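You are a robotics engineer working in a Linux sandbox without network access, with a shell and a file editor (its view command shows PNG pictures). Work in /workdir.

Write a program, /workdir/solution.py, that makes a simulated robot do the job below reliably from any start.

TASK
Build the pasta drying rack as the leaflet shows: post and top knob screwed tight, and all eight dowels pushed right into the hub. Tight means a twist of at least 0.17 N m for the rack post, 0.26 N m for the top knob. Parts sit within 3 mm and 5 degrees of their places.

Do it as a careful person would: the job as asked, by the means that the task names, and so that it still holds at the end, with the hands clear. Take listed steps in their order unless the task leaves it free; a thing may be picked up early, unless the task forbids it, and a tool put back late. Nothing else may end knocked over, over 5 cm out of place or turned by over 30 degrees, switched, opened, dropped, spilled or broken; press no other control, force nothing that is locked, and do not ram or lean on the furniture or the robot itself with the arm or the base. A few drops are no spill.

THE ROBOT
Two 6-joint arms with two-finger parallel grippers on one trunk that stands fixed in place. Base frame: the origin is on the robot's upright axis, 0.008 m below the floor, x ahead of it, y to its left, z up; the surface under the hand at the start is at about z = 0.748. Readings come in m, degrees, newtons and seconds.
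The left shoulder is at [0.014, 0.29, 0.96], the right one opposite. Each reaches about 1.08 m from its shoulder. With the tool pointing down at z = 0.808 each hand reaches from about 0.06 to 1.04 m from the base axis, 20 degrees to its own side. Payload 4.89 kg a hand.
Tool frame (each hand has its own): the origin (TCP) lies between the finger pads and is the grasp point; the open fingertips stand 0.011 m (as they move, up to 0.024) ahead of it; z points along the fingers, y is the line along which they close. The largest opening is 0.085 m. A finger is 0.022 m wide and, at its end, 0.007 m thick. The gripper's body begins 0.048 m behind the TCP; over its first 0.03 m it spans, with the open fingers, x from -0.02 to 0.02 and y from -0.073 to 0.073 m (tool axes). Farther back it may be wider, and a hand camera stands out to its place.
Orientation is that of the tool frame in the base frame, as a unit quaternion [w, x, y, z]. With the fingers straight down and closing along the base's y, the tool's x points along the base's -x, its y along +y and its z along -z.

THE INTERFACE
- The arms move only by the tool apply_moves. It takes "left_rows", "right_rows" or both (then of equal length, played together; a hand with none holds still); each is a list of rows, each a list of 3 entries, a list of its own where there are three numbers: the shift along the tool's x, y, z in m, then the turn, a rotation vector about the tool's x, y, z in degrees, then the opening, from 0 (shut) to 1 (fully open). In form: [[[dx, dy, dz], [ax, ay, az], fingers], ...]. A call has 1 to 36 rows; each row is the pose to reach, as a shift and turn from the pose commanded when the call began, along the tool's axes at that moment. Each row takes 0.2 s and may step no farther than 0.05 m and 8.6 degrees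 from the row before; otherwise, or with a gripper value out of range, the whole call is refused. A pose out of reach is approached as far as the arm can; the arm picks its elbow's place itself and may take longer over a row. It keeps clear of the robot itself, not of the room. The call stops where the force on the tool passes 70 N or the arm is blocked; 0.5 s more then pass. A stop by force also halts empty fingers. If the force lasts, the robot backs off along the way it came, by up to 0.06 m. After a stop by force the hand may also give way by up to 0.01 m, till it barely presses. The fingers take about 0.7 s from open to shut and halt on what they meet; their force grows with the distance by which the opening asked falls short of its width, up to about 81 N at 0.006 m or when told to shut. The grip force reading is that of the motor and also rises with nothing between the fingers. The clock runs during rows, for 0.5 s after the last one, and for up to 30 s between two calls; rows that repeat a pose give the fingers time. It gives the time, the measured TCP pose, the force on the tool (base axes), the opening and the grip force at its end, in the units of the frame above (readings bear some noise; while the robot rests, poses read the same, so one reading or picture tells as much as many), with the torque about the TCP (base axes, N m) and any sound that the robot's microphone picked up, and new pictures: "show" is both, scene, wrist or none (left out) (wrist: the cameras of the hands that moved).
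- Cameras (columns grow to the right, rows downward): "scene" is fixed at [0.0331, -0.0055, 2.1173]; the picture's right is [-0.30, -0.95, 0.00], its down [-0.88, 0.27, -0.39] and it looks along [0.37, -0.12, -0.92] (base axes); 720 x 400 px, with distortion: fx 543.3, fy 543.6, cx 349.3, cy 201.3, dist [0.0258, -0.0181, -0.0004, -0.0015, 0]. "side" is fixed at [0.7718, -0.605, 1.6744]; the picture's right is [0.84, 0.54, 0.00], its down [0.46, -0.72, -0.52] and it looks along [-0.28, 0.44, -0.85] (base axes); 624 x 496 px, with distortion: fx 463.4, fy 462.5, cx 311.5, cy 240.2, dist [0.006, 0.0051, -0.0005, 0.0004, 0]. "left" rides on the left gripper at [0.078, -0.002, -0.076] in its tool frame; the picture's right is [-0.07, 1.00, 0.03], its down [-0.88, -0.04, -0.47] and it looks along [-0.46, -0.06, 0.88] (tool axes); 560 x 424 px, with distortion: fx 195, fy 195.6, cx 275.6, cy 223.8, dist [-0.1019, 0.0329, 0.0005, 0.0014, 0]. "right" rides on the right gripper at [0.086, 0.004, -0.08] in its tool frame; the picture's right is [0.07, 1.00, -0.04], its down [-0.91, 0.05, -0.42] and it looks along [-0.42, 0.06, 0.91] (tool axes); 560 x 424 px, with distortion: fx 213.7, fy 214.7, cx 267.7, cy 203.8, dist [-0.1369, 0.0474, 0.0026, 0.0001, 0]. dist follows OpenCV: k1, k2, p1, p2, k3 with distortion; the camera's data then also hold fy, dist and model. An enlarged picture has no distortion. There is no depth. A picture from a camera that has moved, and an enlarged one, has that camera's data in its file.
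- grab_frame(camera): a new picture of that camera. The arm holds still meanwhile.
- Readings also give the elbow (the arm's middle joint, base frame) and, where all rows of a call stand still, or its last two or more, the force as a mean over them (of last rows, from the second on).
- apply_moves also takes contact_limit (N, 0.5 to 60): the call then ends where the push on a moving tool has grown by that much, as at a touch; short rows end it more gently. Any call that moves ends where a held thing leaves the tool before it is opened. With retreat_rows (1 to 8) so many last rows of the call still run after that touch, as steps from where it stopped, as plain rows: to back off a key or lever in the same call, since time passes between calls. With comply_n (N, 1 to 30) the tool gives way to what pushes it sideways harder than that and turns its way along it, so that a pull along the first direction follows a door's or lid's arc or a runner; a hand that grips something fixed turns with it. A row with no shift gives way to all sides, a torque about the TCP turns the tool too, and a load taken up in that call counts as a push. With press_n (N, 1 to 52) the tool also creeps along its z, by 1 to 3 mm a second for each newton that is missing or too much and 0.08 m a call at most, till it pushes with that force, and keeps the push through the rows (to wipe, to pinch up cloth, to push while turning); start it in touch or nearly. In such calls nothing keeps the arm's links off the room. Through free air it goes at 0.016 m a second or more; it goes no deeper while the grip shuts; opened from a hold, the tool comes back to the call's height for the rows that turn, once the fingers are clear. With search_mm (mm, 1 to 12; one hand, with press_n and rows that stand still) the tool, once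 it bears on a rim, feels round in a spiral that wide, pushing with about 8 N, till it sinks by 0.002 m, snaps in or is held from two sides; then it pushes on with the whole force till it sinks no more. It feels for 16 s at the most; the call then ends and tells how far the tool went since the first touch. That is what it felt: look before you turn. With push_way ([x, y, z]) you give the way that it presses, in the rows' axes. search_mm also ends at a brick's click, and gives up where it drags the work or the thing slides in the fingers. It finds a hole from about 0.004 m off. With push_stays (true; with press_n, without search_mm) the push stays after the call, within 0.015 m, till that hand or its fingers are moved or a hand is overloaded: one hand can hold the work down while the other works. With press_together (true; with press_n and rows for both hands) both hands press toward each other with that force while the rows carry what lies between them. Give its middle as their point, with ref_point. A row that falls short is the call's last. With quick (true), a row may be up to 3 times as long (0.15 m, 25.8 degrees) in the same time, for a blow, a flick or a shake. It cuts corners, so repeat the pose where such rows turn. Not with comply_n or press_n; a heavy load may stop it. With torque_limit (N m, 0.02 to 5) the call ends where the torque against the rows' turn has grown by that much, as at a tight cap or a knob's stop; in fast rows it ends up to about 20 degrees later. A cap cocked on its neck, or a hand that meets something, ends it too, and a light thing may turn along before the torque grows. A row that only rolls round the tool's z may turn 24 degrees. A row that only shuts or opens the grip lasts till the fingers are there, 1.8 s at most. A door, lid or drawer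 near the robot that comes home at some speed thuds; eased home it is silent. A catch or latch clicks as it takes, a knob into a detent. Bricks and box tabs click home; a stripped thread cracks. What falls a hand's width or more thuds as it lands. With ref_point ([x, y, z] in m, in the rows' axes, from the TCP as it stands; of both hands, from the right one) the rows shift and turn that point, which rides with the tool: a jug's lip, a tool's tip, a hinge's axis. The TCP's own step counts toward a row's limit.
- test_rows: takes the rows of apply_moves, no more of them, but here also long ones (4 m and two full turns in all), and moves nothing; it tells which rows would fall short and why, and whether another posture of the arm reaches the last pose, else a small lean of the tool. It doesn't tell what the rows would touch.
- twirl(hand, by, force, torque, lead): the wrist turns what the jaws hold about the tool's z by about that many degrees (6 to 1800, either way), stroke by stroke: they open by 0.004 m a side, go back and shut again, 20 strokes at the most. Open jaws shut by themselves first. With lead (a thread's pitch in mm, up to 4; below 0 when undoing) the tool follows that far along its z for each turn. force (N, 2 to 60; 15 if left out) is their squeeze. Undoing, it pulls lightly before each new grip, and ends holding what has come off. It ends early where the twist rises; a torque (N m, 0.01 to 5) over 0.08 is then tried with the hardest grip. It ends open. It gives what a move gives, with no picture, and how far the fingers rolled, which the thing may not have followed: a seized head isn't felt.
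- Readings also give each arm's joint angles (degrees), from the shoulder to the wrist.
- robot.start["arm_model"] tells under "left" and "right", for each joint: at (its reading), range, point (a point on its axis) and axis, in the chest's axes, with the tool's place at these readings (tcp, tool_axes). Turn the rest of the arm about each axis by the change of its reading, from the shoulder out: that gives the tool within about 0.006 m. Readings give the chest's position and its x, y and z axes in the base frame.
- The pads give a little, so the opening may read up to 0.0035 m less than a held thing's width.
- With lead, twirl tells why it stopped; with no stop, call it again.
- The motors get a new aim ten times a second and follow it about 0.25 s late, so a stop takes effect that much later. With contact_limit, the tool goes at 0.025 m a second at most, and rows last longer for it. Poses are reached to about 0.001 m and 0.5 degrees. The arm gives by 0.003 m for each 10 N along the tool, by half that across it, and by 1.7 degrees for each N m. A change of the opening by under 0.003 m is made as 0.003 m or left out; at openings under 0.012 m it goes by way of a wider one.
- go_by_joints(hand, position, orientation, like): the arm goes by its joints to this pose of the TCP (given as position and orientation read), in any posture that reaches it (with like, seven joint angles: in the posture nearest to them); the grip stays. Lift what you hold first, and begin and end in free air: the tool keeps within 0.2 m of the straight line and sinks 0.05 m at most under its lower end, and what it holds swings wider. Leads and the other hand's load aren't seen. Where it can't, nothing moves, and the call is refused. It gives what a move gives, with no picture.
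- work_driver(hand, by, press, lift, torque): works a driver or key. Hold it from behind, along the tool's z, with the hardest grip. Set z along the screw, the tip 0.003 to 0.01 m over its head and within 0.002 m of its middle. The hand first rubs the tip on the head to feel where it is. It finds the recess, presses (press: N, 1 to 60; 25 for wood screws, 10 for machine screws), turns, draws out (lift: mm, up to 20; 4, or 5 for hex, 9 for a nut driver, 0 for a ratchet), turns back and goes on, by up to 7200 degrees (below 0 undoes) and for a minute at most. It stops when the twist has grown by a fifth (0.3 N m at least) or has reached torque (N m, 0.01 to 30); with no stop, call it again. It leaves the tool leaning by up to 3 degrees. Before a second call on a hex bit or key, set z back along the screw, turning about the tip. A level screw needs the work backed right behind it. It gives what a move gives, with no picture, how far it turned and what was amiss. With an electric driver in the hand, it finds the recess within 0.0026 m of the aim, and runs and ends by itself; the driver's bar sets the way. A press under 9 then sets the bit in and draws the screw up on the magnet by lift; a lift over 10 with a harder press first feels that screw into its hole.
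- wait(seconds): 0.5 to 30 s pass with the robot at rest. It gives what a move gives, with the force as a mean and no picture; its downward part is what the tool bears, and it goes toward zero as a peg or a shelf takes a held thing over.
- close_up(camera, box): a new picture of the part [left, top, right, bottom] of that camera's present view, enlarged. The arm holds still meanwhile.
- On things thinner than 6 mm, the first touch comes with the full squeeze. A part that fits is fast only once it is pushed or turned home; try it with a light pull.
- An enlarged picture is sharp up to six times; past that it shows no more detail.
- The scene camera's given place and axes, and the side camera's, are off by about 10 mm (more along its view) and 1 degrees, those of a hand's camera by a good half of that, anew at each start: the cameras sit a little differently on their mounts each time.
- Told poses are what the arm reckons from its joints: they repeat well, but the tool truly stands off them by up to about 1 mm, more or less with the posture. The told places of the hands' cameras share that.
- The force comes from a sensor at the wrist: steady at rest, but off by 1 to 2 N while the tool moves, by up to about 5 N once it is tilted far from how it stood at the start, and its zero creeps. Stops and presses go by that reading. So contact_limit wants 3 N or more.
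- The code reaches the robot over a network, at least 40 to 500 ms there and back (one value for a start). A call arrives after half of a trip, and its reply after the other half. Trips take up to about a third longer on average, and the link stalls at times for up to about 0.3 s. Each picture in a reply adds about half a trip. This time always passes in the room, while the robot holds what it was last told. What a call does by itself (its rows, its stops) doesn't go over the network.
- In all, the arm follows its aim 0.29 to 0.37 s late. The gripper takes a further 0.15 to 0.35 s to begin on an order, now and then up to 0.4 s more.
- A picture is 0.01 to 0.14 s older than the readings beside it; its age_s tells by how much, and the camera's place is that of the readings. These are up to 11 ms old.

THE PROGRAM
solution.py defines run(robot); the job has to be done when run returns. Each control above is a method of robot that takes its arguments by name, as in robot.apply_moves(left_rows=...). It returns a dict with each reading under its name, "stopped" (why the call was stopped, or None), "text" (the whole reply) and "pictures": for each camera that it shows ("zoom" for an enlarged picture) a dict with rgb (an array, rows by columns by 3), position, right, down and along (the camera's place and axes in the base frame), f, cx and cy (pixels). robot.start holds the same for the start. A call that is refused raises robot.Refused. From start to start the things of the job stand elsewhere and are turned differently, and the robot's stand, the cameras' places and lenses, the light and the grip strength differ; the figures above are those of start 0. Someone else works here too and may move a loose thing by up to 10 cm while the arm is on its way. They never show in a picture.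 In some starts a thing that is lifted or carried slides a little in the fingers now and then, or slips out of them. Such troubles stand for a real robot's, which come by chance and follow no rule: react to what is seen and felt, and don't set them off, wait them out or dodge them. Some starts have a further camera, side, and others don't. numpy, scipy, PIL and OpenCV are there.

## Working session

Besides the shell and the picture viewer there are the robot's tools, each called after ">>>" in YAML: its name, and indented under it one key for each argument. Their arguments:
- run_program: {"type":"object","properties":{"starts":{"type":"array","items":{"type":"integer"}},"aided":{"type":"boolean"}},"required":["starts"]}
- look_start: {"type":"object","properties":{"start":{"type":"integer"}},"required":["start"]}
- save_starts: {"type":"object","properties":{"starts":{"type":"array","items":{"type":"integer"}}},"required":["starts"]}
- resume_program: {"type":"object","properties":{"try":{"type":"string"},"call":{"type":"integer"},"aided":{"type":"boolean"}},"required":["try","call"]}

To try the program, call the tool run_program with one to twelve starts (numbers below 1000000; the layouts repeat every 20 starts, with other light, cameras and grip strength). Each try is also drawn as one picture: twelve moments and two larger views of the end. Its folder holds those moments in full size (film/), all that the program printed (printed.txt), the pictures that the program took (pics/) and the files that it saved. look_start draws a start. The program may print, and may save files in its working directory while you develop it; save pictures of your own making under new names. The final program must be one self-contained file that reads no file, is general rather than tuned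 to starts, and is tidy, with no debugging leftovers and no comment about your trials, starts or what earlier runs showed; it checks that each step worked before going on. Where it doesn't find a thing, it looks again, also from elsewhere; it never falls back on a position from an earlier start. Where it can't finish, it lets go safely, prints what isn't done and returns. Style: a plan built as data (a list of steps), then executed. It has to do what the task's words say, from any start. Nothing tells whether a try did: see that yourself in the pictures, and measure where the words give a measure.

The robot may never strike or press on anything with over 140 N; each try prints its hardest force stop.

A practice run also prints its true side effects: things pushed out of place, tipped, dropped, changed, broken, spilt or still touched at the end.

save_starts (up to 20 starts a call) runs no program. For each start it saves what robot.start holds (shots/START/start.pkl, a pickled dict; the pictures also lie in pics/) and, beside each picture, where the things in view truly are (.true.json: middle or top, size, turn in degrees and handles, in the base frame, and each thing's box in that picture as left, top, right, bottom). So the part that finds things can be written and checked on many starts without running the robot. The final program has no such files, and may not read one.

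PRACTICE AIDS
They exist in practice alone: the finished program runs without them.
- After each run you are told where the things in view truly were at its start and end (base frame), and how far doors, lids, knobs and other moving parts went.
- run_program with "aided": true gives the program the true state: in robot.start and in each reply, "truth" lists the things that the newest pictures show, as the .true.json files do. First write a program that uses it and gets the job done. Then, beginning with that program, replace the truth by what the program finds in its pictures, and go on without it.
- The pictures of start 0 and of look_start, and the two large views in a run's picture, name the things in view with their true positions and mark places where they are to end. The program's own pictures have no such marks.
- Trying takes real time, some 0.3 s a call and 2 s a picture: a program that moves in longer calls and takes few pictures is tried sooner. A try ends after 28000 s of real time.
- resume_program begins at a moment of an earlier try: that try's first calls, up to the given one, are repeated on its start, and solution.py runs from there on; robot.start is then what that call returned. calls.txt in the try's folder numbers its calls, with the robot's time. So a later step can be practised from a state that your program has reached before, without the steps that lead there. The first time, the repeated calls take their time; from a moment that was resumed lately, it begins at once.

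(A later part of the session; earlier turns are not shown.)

View /workdir/viz/a.png

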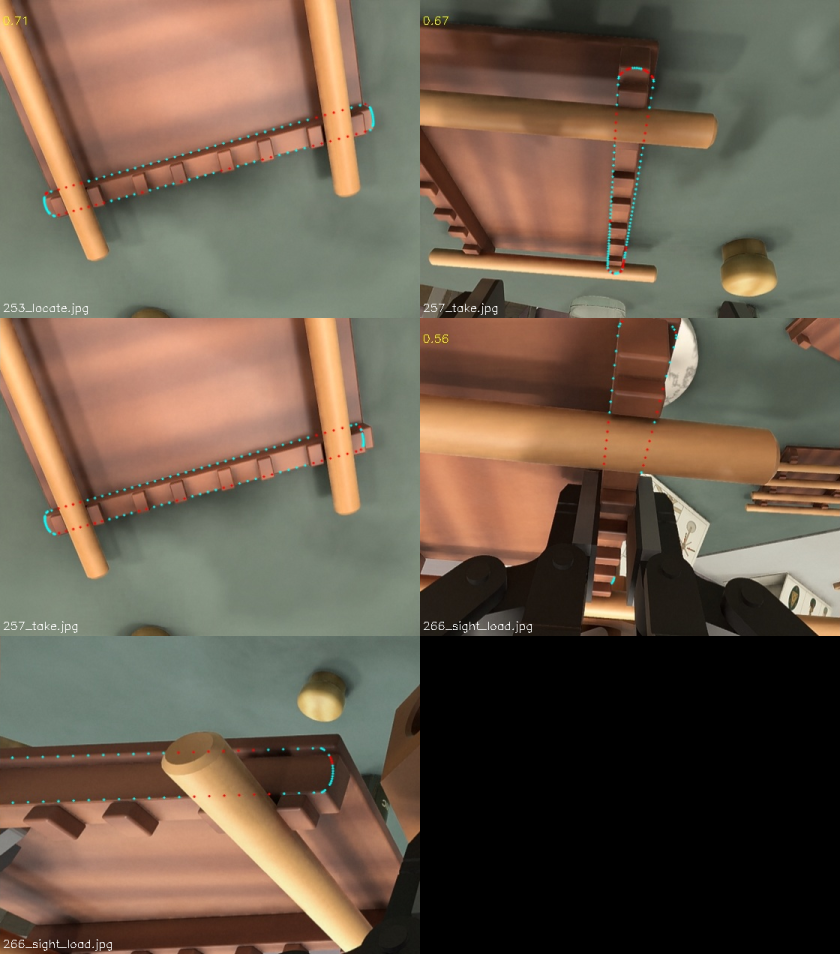

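```bash
cd /workdir && ls && wc -l src/* && cat src/70_bench.py
```

```text
bak
dev
pics
runs
shots
solution.py
src
start0
viz
    33 src/00_head.py
   113 src/10_geometry.py
    84 src/20_arm.py
    51 src/30_view.py
   142 src/40_fit.py
    46 src/42_shapes.py
   124 src/45_find.py
   153 src/50_room.py
   161 src/60_hand.py
   492 src/70_bench.py
   353 src/75_rack.py
   295 src/80_dowels.py
   140 src/90_plan.py
  2187 total

# ---------------------------------------------------------------- looking at the work and fetching parts

@dataclass(frozen=True, eq=False)
class Kind:
    """A kind of part."""

    name: str
    shape: list
    pattern: Pattern
    length: float
    radius: float
    waist: float = 0.0      # its width where it is held
    held_at: float = 0.0    # how far along its axis that is
    tilts: tuple = ()       # leans of the fingers on it, best first
    girth: float = 0.0      # its width at the middle, if it can be upset
    lies: tuple = ()        # how it usually lies, as (height of its underside, lean of its axis)
    odd_lies: tuple = ()    # how else it may lie after a fall
    headroom: float = 0.055  # how far a hand has to rise from the fitted part to be clear of the rack

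    @property
    def rod(self):
        return self.pattern.length > 0


TOP_TILTS = (0, 10, 20, 28, 36)
LEAST_TILT, MOST_TILT = -50, 36     # how far the fingers can lean just above the table
VIEW_SLACK = [0.0003] * 3 + [0.5] * 3
ASKEW = ((0.002, 82), (0.012, 90), (0.03, 90), (0.002, 74))
FOOT_KIND = Kind("foot", FOOT, Pattern((0, 1, 0.3, 0), (1, 0, 0.7, 0.7), 0.085), FOOT_TOP, 0.085)
POST_KIND = Kind("post", POST, Pattern((0, 0.2, 1, 0.1), (1, 0.3, 0, 0.9), 0.015, POST_SHOULDER), POST_LENGTH, 0.015,
                 waist=0.03, held_at=0.09, tilts=(-35, -27, -43), lies=((0.018, 90), (0, 90)), odd_lies=ASKEW,
                 headroom=0.09)
HUB_KIND = Kind("hub", HUB, Pattern((0, 0, 0.7, 1), (1, 0.7, 0.2, 0), 0.038), HUB_HEIGHT, 0.039,
                waist=0.036, held_at=0.0335, tilts=TOP_TILTS, girth=2 * HUB_FACE, lies=((0, 0), (0, 180)),
                odd_lies=((0.015, 0), (0.015, 180), (0, 147), (0, 90)))
DOWEL_KIND = Kind("dowel", DOWEL, Pattern((0, 0.3, 1, 0), (1, 0.6, 0, 1), 0.006, DOWEL_LENGTH), DOWEL_LENGTH, 0.006,
                  waist=0.012, held_at=0.1, tilts=(25, 15, 33, 5), lies=((0.018, 90), (0, 90)), odd_lies=ASKEW)
KNOB_KIND = Kind("knob", KNOB, Pattern((0, 0.2, 1, 0.5), (1, 0.6, 0, 0.4), 0.018), KNOB_HEIGHT, 0.018,
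                 waist=0.036, held_at=0.0235, tilts=TOP_TILTS, girth=0.036, lies=((0, 180), (0, 0)),
                 odd_lies=((0.015, 180), (0.015, 0), (0, 90)))
PARTS = {HUB_KIND: 1, POST_KIND: 1, DOWEL_KIND: 8, KNOB_KIND: 1}


@dataclass
class Find:
    """A loose part as it was seen: its pose, the close views of it, and the ground around it."""

    kind: Kind
    part: np.ndarray
    views: list = field(default_factory=list)
    top: TopView = None

    @property
    def upset(self):
        return not self.kind.rod and axis_of(self.part)[2] < 0.98

    @property
    def spread(self):
        """How far its pose may be off. A part that needed a second view may lie in any way."""
        if self.kind.rod:
            return [0.005, 0.005, 0.005, 4, 2 if len(self.views) < 2 else 6, 0.01]
        return [0.005, 0.005, 0.0007, 0.2, 0.2, 10] if len(self.views) < 2 else [0.008] * 3 + [10] * 3


class Grasp(NamedTuple):
    cost: float
    hand: Hand
    part: np.ndarray
    tool: np.ndarray
    width: float


@dataclass
class Load:
    """A part in a hand: its pose in the tool's frame, where it was taken from, and whether it is in the rack yet."""

    kind: Kind
    in_hand: np.ndarray
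    source: np.ndarray
    width: float
    scale: float
    engaged: bool = False

    @property
    def balls(self):
        return part_balls(self.kind, self.in_hand, self.scale)


def part_balls(kind, part, scale):
    length, radius = kind.length * scale, kind.radius * scale
    inset = min(radius, length / 2)
    return balls_along(*apply(part, [UP * inset, UP * (length - inset)]), radius, 1 + int(length / 0.03))


def pinch(point, depth, yaw, tilt, width):
    """The tool pose that has point between its pads and its fingertips' lowest corner depth below it."""
    inset = (depth - 0.011 * abs(np.sin(np.radians(tilt)))) / np.cos(np.radians(tilt))
    axes = leaning(yaw, tilt)
    return pose(point - axes[:, 2] * (fingertip_reach(width) - inset), axes)


class Bench:
    """Knows where the things on the table are, and picks parts up."""

    def __init__(self, robot):
        self.rig = Rig(robot)
        self.hands, self.pilot = self.rig.hands, Pilot(self.rig)
        self.scale, self.base = 1.0, None
        self.wanted = dict(PARTS)
        self.spots, self.duds = {}, []
        self.overviews = 0

    @property
    def table(self):
        return TABLE_GUESS if self.base is None else self.base[2]

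    def scaled(self, frame, extra=0.0):
        return frame @ np.diag([self.scale + extra] * 3 + [1])

    def along(self, part, distance):
        """The point on a part's axis at a nominal distance from its lower end."""
        return apply(part, UP * distance * self.scale)

    def extent(self, kind, part):
        return apply(self.scaled(part), np.vstack([solid.corners for solid in kind.shape]))

    def rack_hiders(self):
        """Blocks round whatever stands on the foot."""
        return [(BLOCK, block(ball[:3] - UP * ball[3], ball[:3] + UP * ball[3], ball[3], ball[3]))
                for ball in self.pilot.rack]

    def refine(self, views, kind, guess, spread, reach, leeway, about=None, hiders=()):
        """The part's pose that best fits the views, and how well.

        spread is given in the axes of about. Each further view may disagree a little with the first.
        """
        about = pose(self.along(guess, kind.length / 2), guess[:3, :3]) if about is None else about
        local = inverse(about) @ guess

        def placed(number, values):
            return self.scaled(about @ nudge(values) @ local @ nudge(values[6 * number:] * bool(number)))

        sights = [Sight(view, kind.shape, functools.partial(placed, number),
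                        gripper_hiders(view.tool, view.opening) + list(hiders)) for number, view in enumerate(views)]
        try:
            values, support = fit(sights, [*spread, *VIEW_SLACK * (len(views) - 1)], reach, leeway)
        except Setback:
            return guess, 0.0
        return about @ nudge(values) @ local, support

    def best_fit(self, views, kind, guesses, spread, reach, enough=0.9, margin=0.02, **options):
        """Refines guess after guess until one fits well enough. A rod is then also tried slid along its length."""
        def search(best, guesses, reach, leeway, enough):
            for guess in guesses:
                if best[1] > enough:
                    break
                result = self.refine(views, kind, guess, spread, reach, leeway, **options)
                best = result if result[1] > best[1] + margin else best
            return best

        best = search((guesses[0], 0.0), guesses[:1], reach, 0.0007, enough)
        best = search(best, guesses, reach, 0.0025, enough)
        if kind.rod and best[1] > 0.35:
            slides = [pose(UP * 0.004 * steps * way) for steps in range(1, 7) for way in (1, -1)]
            best = search(best, best[0] @ slides, 0.003, 0.0012, 0.98 - margin)
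            best = search(best, guesses[0] @ slides, 0.003, 0.0012, 0.82)
        return best

    def sight_load(self, hand, witnesses=(), hiders=()):
        """Measures how the carried part sits in the fingers, in the hand's own view and in those of witnesses."""
        load, kind, tool = hand.load, hand.load.kind, hand.now
        slid = pose(UP * 0.022 * load.engaged)
        points = np.vstack([*(self.extent(kind, tool @ load.in_hand @ by) for by in (np.eye(4), slid)), place(tool)])
        views = [hand.close_up(points[points[:, 2] < place(tool)[2] + 0.02]), *witnesses]
        about = tool @ pose([0, 0, 0.012])
        hiders = [*hiders, *gripper_hiders(tool, hand.width) * bool(witnesses)]
        spread = [0.006, 0.0005, 0.006, 0.3, 6, 0.3] if kind.rod else [0.004, 0.0005, 0.004, 0.7, 3, 0.7]
        guesses = [turned(tool @ load.in_hand, tool[:3, 1] * pitch, place(about))
                   for pitch in (0, -6, 6, -13, 13, -21, 21)]
        if kind is HUB_KIND:
            guesses = [guess @ nudge([0, 0, 0, 0, 0, spin]) for guess in guesses for spin in (0, -15, 15)]
            guesses = [self.best_fit(views, kind, guesses, [0.004] * 3 + [3, 3, 10], 0.012, 0.8)[0]]
        part, support = self.best_fit(views, kind, guesses, spread, 0.012, 0.85, 0.06, about=about, hiders=hiders)
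        if support < 0.5:
            raise Setback(f"the {kind.name} cannot be made out in the fingers")
        load.in_hand = inverse(tool) @ part
        return part

    def rest(self, *hands):
        for hand in hands:
            self.pilot.travel(hand, hand.rest)

    # -- the whole table

    def overview(self):
        """Pictures of the table from above, from other places each time. Both hands end at rest."""
        views = [] if self.overviews else [View(hand.camera.wide, hand.camera, hand.width) for hand in self.hands]
        for hand in sorted(self.hands, key=lambda hand: -hand.flank * place(hand.now)[1]):
            hand.opening = FULL_OPENING
            self.rest(hand)
            views.append(hand.picture())
        x, y, yaw = ((0.62, 0.2, -25), (0.5, 0.1, 0), (0.66, 0.36, -70), (0.62, 0.12, 50))[self.overviews % 4]
        self.overviews += 1
        for hand in self.hands:
            self.pilot.travel(hand, pose([x, y * hand.flank, 1.19], leaning(yaw * hand.flank)))
            views.append(hand.picture())
            self.rest(hand)
        return views

    def find_foot(self, views):
        """Finds the foot roughly. A place that was measured closely is kept unless the foot has left it."""
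        top = TopView(views, [0.7, 0, self.table + FOOT_TOP], (0.45, 0.7), 0.004)
        scales = (0.94, 1.0, 1.07) if self.base is None else (self.scale,)
        found = [spot for scale in scales for spot in top.find(FOOT_KIND.pattern, scale, 0.25)]
        if not found:
            raise Setback("the foot is not in view")
        base = max(found, key=lambda spot: spot[0])[1] - UP * FOOT_TOP
        if self.base is None or norm(base - self.base) > 0.012:
            self.base = base

    def candidates(self, kind, tops, others):
        """Places on the table that look like a part, best first, as (point, yaw).

        Places that used to be bare are favoured; those under the balls others, which cover other parts, are not.
        """
        room, found = self.pilot.room, []
        ring = np.array([[heading(yaw) * 0.7 * kind.radius for yaw in range(0, 360, 30)]])
        for top in tops if kind.rod else tops[:1]:
            for score, point, yaw in top.find(kind.pattern, self.scale, 0.2):
                score += 0.25 * (room.top.share((1, 0, 0, 0), point + ring[0]) > 0.9)
                score -= 0.25 * sum(kind is other and norm(level(point - at)) < 0.02 for other, at in self.duds)
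                score -= 0 if kind.rod else 0.4 * top.seen_through(point + ring).mean()
                score -= 0.25 * (overhung(point, others) or room.blocks(point))
                if room.beyond_edges(point).max() < 0:
                    found.append((score, point, yaw))
        return [spot[1:] for spot in sorted(found, key=lambda spot: -spot[0])]

    def find_parts(self, views):
        """Notes where the loose parts seem to be, and returns balls that cover them."""
        tops = [TopView(views, [0.68, 0, self.table + height], (0.5, 0.9), 0.002, self.rack_hiders())
                for height in (0.024, 0.008)]
        taken = np.empty((0, 4))
        for kind, count in self.wanted.items():
            self.spots[kind], first = [], len(taken)
            for point, yaw in self.candidates(kind, tops, taken) if count else []:
                if len(self.spots[kind]) < count and not overhung(point, taken[first:]):
                    self.spots[kind].append((point, yaw))
                    half = heading(yaw) * self.scale * (kind.length - kind.pattern.length / 2) * kind.rod
                    taken = np.vstack([taken, balls_along(point - half, point + half, kind.radius + 0.005, 31)])
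        return taken

    def map_room(self, views):
        """Finds the loose parts, and maps everything else on the table as an obstacle."""
        self.pilot.room = Room(views, self.table)
        self.pilot.room.map_obstacles(np.vstack([[*self.base, 0.08 * self.scale], self.find_parts(views)]))
        self.pilot.floor = self.table + 0.025

    def calibrate(self, hand):
        """Finds the hand camera's true seat, the foot's place and the parts' scale from five views of the foot."""
        target = self.base + UP * FOOT_TOP
        self.rest(self.rig.other(hand))

        def aimed(distance, roll, least):
            options = [(tilt, pose(target, leaning(hand.outward(target) + aside, tilt) @ rotation(UP * (roll + aside)))
                        @ pose(-UP * distance), abs(aside) + 2 * tilt)
                       for tilt in range(least, 60, 5) for aside in (0, -25, 25)]
            return min(options, key=lambda option: self.pilot.strain(hand, [option[1]]) + 0.005 * option[2])[:2]

        steepest = max(aimed(0.12, roll, 5)[0] for roll in (-80, 80))
        close, wide = [], []
        for distance, roll, least in ((0.3, -80, 5), (0.12, -80, 5), (0.12, -50, min(steepest + 27, 50)),
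                                      (0.12, 80, 5), (0.3, 80, 5)):
            self.pilot.travel(hand, aimed(distance, roll, least)[1])
            close.append(hand.close_up([target + 0.105 * heading(yaw) for yaw in range(0, 360, 30)]))
            if distance > 0.2:
                wide.append(hand.picture())

        def match(scale):
            def seen_from(view):
                return lambda values: (view.eye @ inverse(view.eye @ nudge(values))
                                       @ pose(self.base + values[6:9], np.eye(3) * (scale + values[9])))

            sights = [Sight(view, FOOT, seen_from(view), gripper_hiders(view.tool, view.opening)) for view in close]
            return *fit(sights, [0.006] * 3 + [0.7] * 3 + [0.02] * 3 + [0.05], 0.035), scale

        values, support, scale = max(map(match, (0.95, 1.0, 1.05)), key=lambda result: result[1])
        if support < 0.7:
            raise Setback("the views of the foot do not agree")
        hand.camera.correction, hand.camera.calibrated = nudge(values), True
        self.base, self.scale = self.base + values[6:9], scale + values[9]
        return wide

    # -- one loose part

    def floors_at(self, point):
        """The heights on which something at this place may lie: the table's, and perhaps the foot's."""
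        over_foot = norm(level(point - self.base)) < (FOOT_KIND.radius + 0.012) * self.scale
        return [self.table] + [self.table + FOOT_TOP * self.scale] * int(over_foot)

    def lying_poses(self, kind, eye, point, yaw, lies):
        """The poses that a part has if it shows at point from eye and lies in one of these ways."""
        middle, poses = UP * (kind.pattern.length or kind.length) * self.scale / 2, []
        for floor, (raised, lean) in itertools.product(self.floors_at(point), lies):
            turns = (0, 180) if kind.rod else range(0, 360, 30) if lean % 180 else (0,)
            for turn, spin in itertools.product(turns, (0, 15, 30) if kind is HUB_KIND else (0,)):
                axes = rotation(UP * (yaw + turn)) @ rotation([0, lean, 0]) @ rotation(UP * spin)
                part = pose(-axes @ middle, axes)
                height = floor + raised * self.scale - self.extent(kind, part)[:, 2].min()
                poses.append(shifted(part, eye + (point - eye) * (eye[2] - height) / (eye[2] - point[2])))
        return poses

    def hover(self, hands, point, unlike=None):
        """Brings the best of the hands to look down on a point, if possible from another side than unlike."""
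        options, rack = [], self.pilot.rack
        asides, tilts, heights = (0, -35, 35, -70, 70), (0, 15, 30), (0.24, 0.32, 0.42)
        for hand, aside, tilt, height in itertools.product(hands, asides, tilts, heights):
            axes = leaning(hand.outward(point) + aside, tilt)
            eye = point + axes @ unit(np.array([0.25, 0, -1])) * height
            tool = pose(eye - axes @ place(hand.camera.seat), axes)
            cost = 0.001 * abs(aside) + 0.01 * tilt + 2 * height + 0.3 * norm(point - hand.arm.base)
            cost += ramp((cdist(np.linspace(point, eye, 30), rack[:, :3]) - rack[:, 3]).min(initial=1), 0.03, 0)
            cost += 0 if unlike is None else 2 * ramp(norm(swing(unit(eye - point), unit(unlike - point))), 30, 0)
            options.append((cost + self.pilot.strain(hand, [tool]), hand, tool))
        _, hand, tool = cheapest(options)
        self.rest(*(other for other in hands if other is not hand))
        hand.opening = FULL_OPENING
        self.pilot.travel(hand, tool)
        return hand

    def locate(self, kind, hands, spot=0):
        """Looks closely for a part at or near a place where one was seen."""
        if not self.spots[kind]:
            raise Setback(f"no loose {kind.name} is in view")
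        point = level(self.spots[kind][spot][0]) + UP * (self.table + 0.024)
        hand = self.hover(hands, point)
        wide = hand.picture()
        eye, top = place(wide.eye), TopView([wide], point, 0.17 + kind.length / 2, 0.002, self.rack_hiders())
        found = sorted(top.find(kind.pattern, self.scale, 0.22), key=lambda spot: 2 * norm(spot[1] - point) - spot[0])
        undisturbed = self.overviews == 1
        for _, at, yaw in found[:3]:
            find, seen_from = Find(kind, None, [], top), None
            outline = np.vstack([self.extent(kind, guess) for guess in self.lying_poses(kind, eye, at, yaw, kind.lies)])
            for lies, least in ((kind.lies, 0.8 if undisturbed else 1), (kind.lies + kind.odd_lies, 0.62)):
                self.hover([hand], at, seen_from)
                find.views.append(hand.close_up(outline, 12 + 8 * len(find.views)))
                find.part, support = self.best_fit(
                    find.views, kind, self.lying_poses(kind, eye, at, yaw, lies), find.spread, 0.007 * len(find.views),
                    0.93 if kind.rod else 0.82, hiders=self.rack_hiders())
                if support > least:
                    self.pilot.room.forget(part_balls(kind, find.part, self.scale))
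                    return find
                seen_from = place(find.views[0].eye)
        self.duds.append((kind, point))
        raise Setback(f"the {kind.name} is not where it was seen")

    def hold_on(self, kind, part, yaw, tilt):
        """The tool pose that holds a part. For a rod, yaw is not used: the fingers lean toward its leading end."""
        point, depth = self.along(part, kind.held_at), 0.014
        if kind.rod:
            way = -axis_of(part) * np.sign(tilt)
            yaw, tilt, depth = bearing(way), tilt + np.degrees(np.arcsin(way[2])), 0.006 + kind.radius * 0.85
        elif kind is HUB_KIND:
            point = point + UP * 0.009 * np.sin(np.radians(tilt))
            depth = point[2] - self.along(part, 0.024)[2] - 0.0022
        return pinch(point, min(depth, self.height_of(point) - 0.001), yaw, tilt, kind.waist * self.scale)

    def height_of(self, point):
        """How far a point in a part is above the table or the foot."""
        return min((point[2] - floor for floor in self.floors_at(point) if floor < point[2] - 0.003), default=0.005)

    def approaches(self, kind, hand, part, tilt):
        """The ways to take a part that leave it at the same tilt in the fingers, as (effort, part, tool)."""
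        if not kind.rod:
            return [(0.0005 * abs(aside), part, self.hold_on(kind, part, hand.outward(place(part)) + aside, tilt))
                    for aside in range(-135, 136, 15)]
        ends = [part, part @ nudge([0, 0, kind.length * self.scale, 180, 0, 0])] if kind is DOWEL_KIND else [part]
        return [(0.02 * abs(lean), end, turned(shifted(self.hold_on(kind, end, 0, tilt), UP * 0.00012 * abs(lean)),
                                               axis_of(end) * lean, place(end)))
                for end in ends for lean in (0, -12, 12)
                if not lean or self.height_of(self.along(end, kind.held_at)) > 0.018]

    def grasp(self, find, hand, part, tool, width, effort):
        """Rates a way to take a part by the arm's posture and by what lies under the fingers and a low camera."""
        cost = effort + 0.1 * norm(place(tool) - 0.2 * axis_of(tool) - hand.arm.base)
        cost += self.pilot.strain(hand, [tool, shifted(tool, UP * 0.07)]) if cost < np.inf else 0
        if find.top and cost < np.inf:
            cost += self.clutter_under(find.top, tool, width, find.kind.rod)
        return Grasp(cost, hand, part, tool, width)

    @staticmethod
    def clutter_under(top, tool, width, over_cradle=False):
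        low = [[x, side * (width / 2 + out), 0.015]
               for x in (-0.01, 0.01) for out in (0.008, 0.018) for side in (1, -1)]
        low += [[0.1, y, z] for y in (-0.02, 0.02) for z in (-0.07, -0.1) if tool[2, 0] < -0.45]
        return 1 - top.share((1, 0.7, 0, over_cradle), apply(tool, low))

    def best_grasp(self, find, hands, onward):
        """The best way to take a part to the rack. onward rates what comes after."""
        kind, options = find.kind, []
        for hand, tilt in itertools.product(hands, kind.tilts):
            ways = self.approaches(kind, hand, find.part, tilt)
            later = onward(hand, inverse(ways[0][2]) @ ways[0][1]) + 0.006 * abs(tilt - kind.tilts[0])
            options += [self.grasp(find, hand, part, tool, kind.waist * self.scale, effort + later)
                        for effort, part, tool in ways]
        return cheapest(options)

    def grasp_by_middle(self, find):
        """The best way to take a knob or a hub, however it lies, with the fingers closing across its axis."""
        kind, part, options = find.kind, find.part, []
        middle, width = self.along(part, kind.length / 2), kind.girth * self.scale
        across = np.array([part[:3, :3] @ heading(turn) for turn in range(0, 360, 45 if kind is HUB_KIND else 15)])
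        across = across[np.abs(across[:, 2]) < np.abs(across[:, 2]).min() + 0.1]
        for hand, way, tilt in itertools.product(self.hands, across, (0, 20, -20, MOST_TILT, -36, LEAST_TILT)):
            yaw = bearing(way) - 90
            if kind is KNOB_KIND and abs(axis_of(part)[2]) < 0.9:
                yaw += wrap(bearing(axis_of(part)) - yaw, 180)
            tool = pose(middle, leaning(yaw, tilt)) @ pose(UP * (0.008 - fingertip_reach(width)))
            effort = 0.006 * abs(tilt) + 0.0005 * abs(wrap(yaw - hand.outward(middle)))
            effort += 2 * ramp(hand.flank * (self.base[1] - middle[1]), 0, 0.15)
            options.append(self.grasp(find, hand, part, tool, width, effort))
        return cheapest(options)

    def reach_round(self, hand, tool, width):
        """Lowers the open fingers round a part, and tells whether they got there. If not, they part what they met."""
        for slack in (0.018, 0.004):
            hand.opening = width + slack
            hand.settle(shifted(tool, UP * 0.035), 0.012)
            if not hand.feel(tool, 0.004, 8):
                return True
            if place(hand.now)[2] < place(tool)[2] + 0.004:
                hand.move(shifted(hand.now, UP * 0.001))
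                return True
        hand.glide(shifted(hand.aim, -UP * 0.001))
        hand.grip(width + 0.04)
        return False

    def take(self, find, grasp):
        """Picks a part up, after a last look at it. Returns the hand that has it."""
        kind, hand = find.kind, grasp.hand
        if grasp.cost > TOO_AWKWARD:
            raise Setback(f"there is no clear way to take the {kind.name}")
        if find.views[0].camera is not hand.camera:
            self.rest(self.rig.other(hand))
        hand.opening = FULL_OPENING
        self.pilot.travel(hand, shifted(grasp.tool, UP * 0.06))
        views = [hand.close_up(self.extent(kind, grasp.part))]
        views += [view for view in find.views if view.camera is hand.camera]
        part, support = self.best_fit(views, kind, [grasp.part], find.spread, 0.005, hiders=self.rack_hiders())
        if support < 0.45:
            raise Setback(f"the {kind.name} has moved")
        middle = self.along(part, kind.length / 2)
        if kind.rod:
            tool = part @ inverse(grasp.part) @ grasp.tool
        else:
            tool = shifted(grasp.tool, middle - self.along(grasp.part, kind.length / 2))
        if not self.reach_round(hand, tool, grasp.width):
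            raise Setback(f"the fingers met something beside the {kind.name}")
        hand.grip(0)
        if not -0.004 < hand.width - grasp.width < 0.004:
            raise Setback(f"the fingers did not close on the {kind.name}")
        in_hand = inverse(hand.now) @ part
        held = self.along(in_hand, kind.held_at)
        in_hand = turned(in_hand, swing(axis_of(in_hand), axis_of(in_hand) * [1, 0, 1]), held)
        hand.load = Load(kind, shifted(in_hand, [0, -held[1], 0]), part, hand.width, self.scale)
        del self.spots[kind][np.argmin([norm(point - middle) for point, _ in self.spots[kind]])]
        hand.move(shifted(hand.aim, UP * 0.07), 0.015)
        return hand

    def put_down(self, hand, at):
        """Sets the carried part down on the table or its cradle."""
        tool = at @ inverse(hand.load.in_hand)
        self.pilot.travel(hand, shifted(tool, UP * 0.06))
        hand.feel(shifted(tool, -UP * 0.02), 0.003)
        self.let_go(hand)

    def let_go(self, hand, rise=0.06):
        """Opens the fingers and draws the hand up and away."""
        hand.load = None
        hand.grip(min(hand.width + 0.02, FULL_OPENING))
        self.draw_back(hand, rise)

    def draw_back(self, hand, rise):
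        hand.play(line(hand.aim, self.raised(hand, rise), 0.02))

    @staticmethod
    def raised(hand, rise):
        """A pose above the hand's present one, drawn toward the shoulder if it would be out of reach."""
        inward = unit(level(hand.arm.base - place(hand.aim)))
        goals = [shifted(hand.aim, UP * rise + inward * back) for back in (0, 0.01, 0.02, 0.04)]
        return next((goal for goal in goals if hand.arm.solve(goal) is not None), goals[-1])
```

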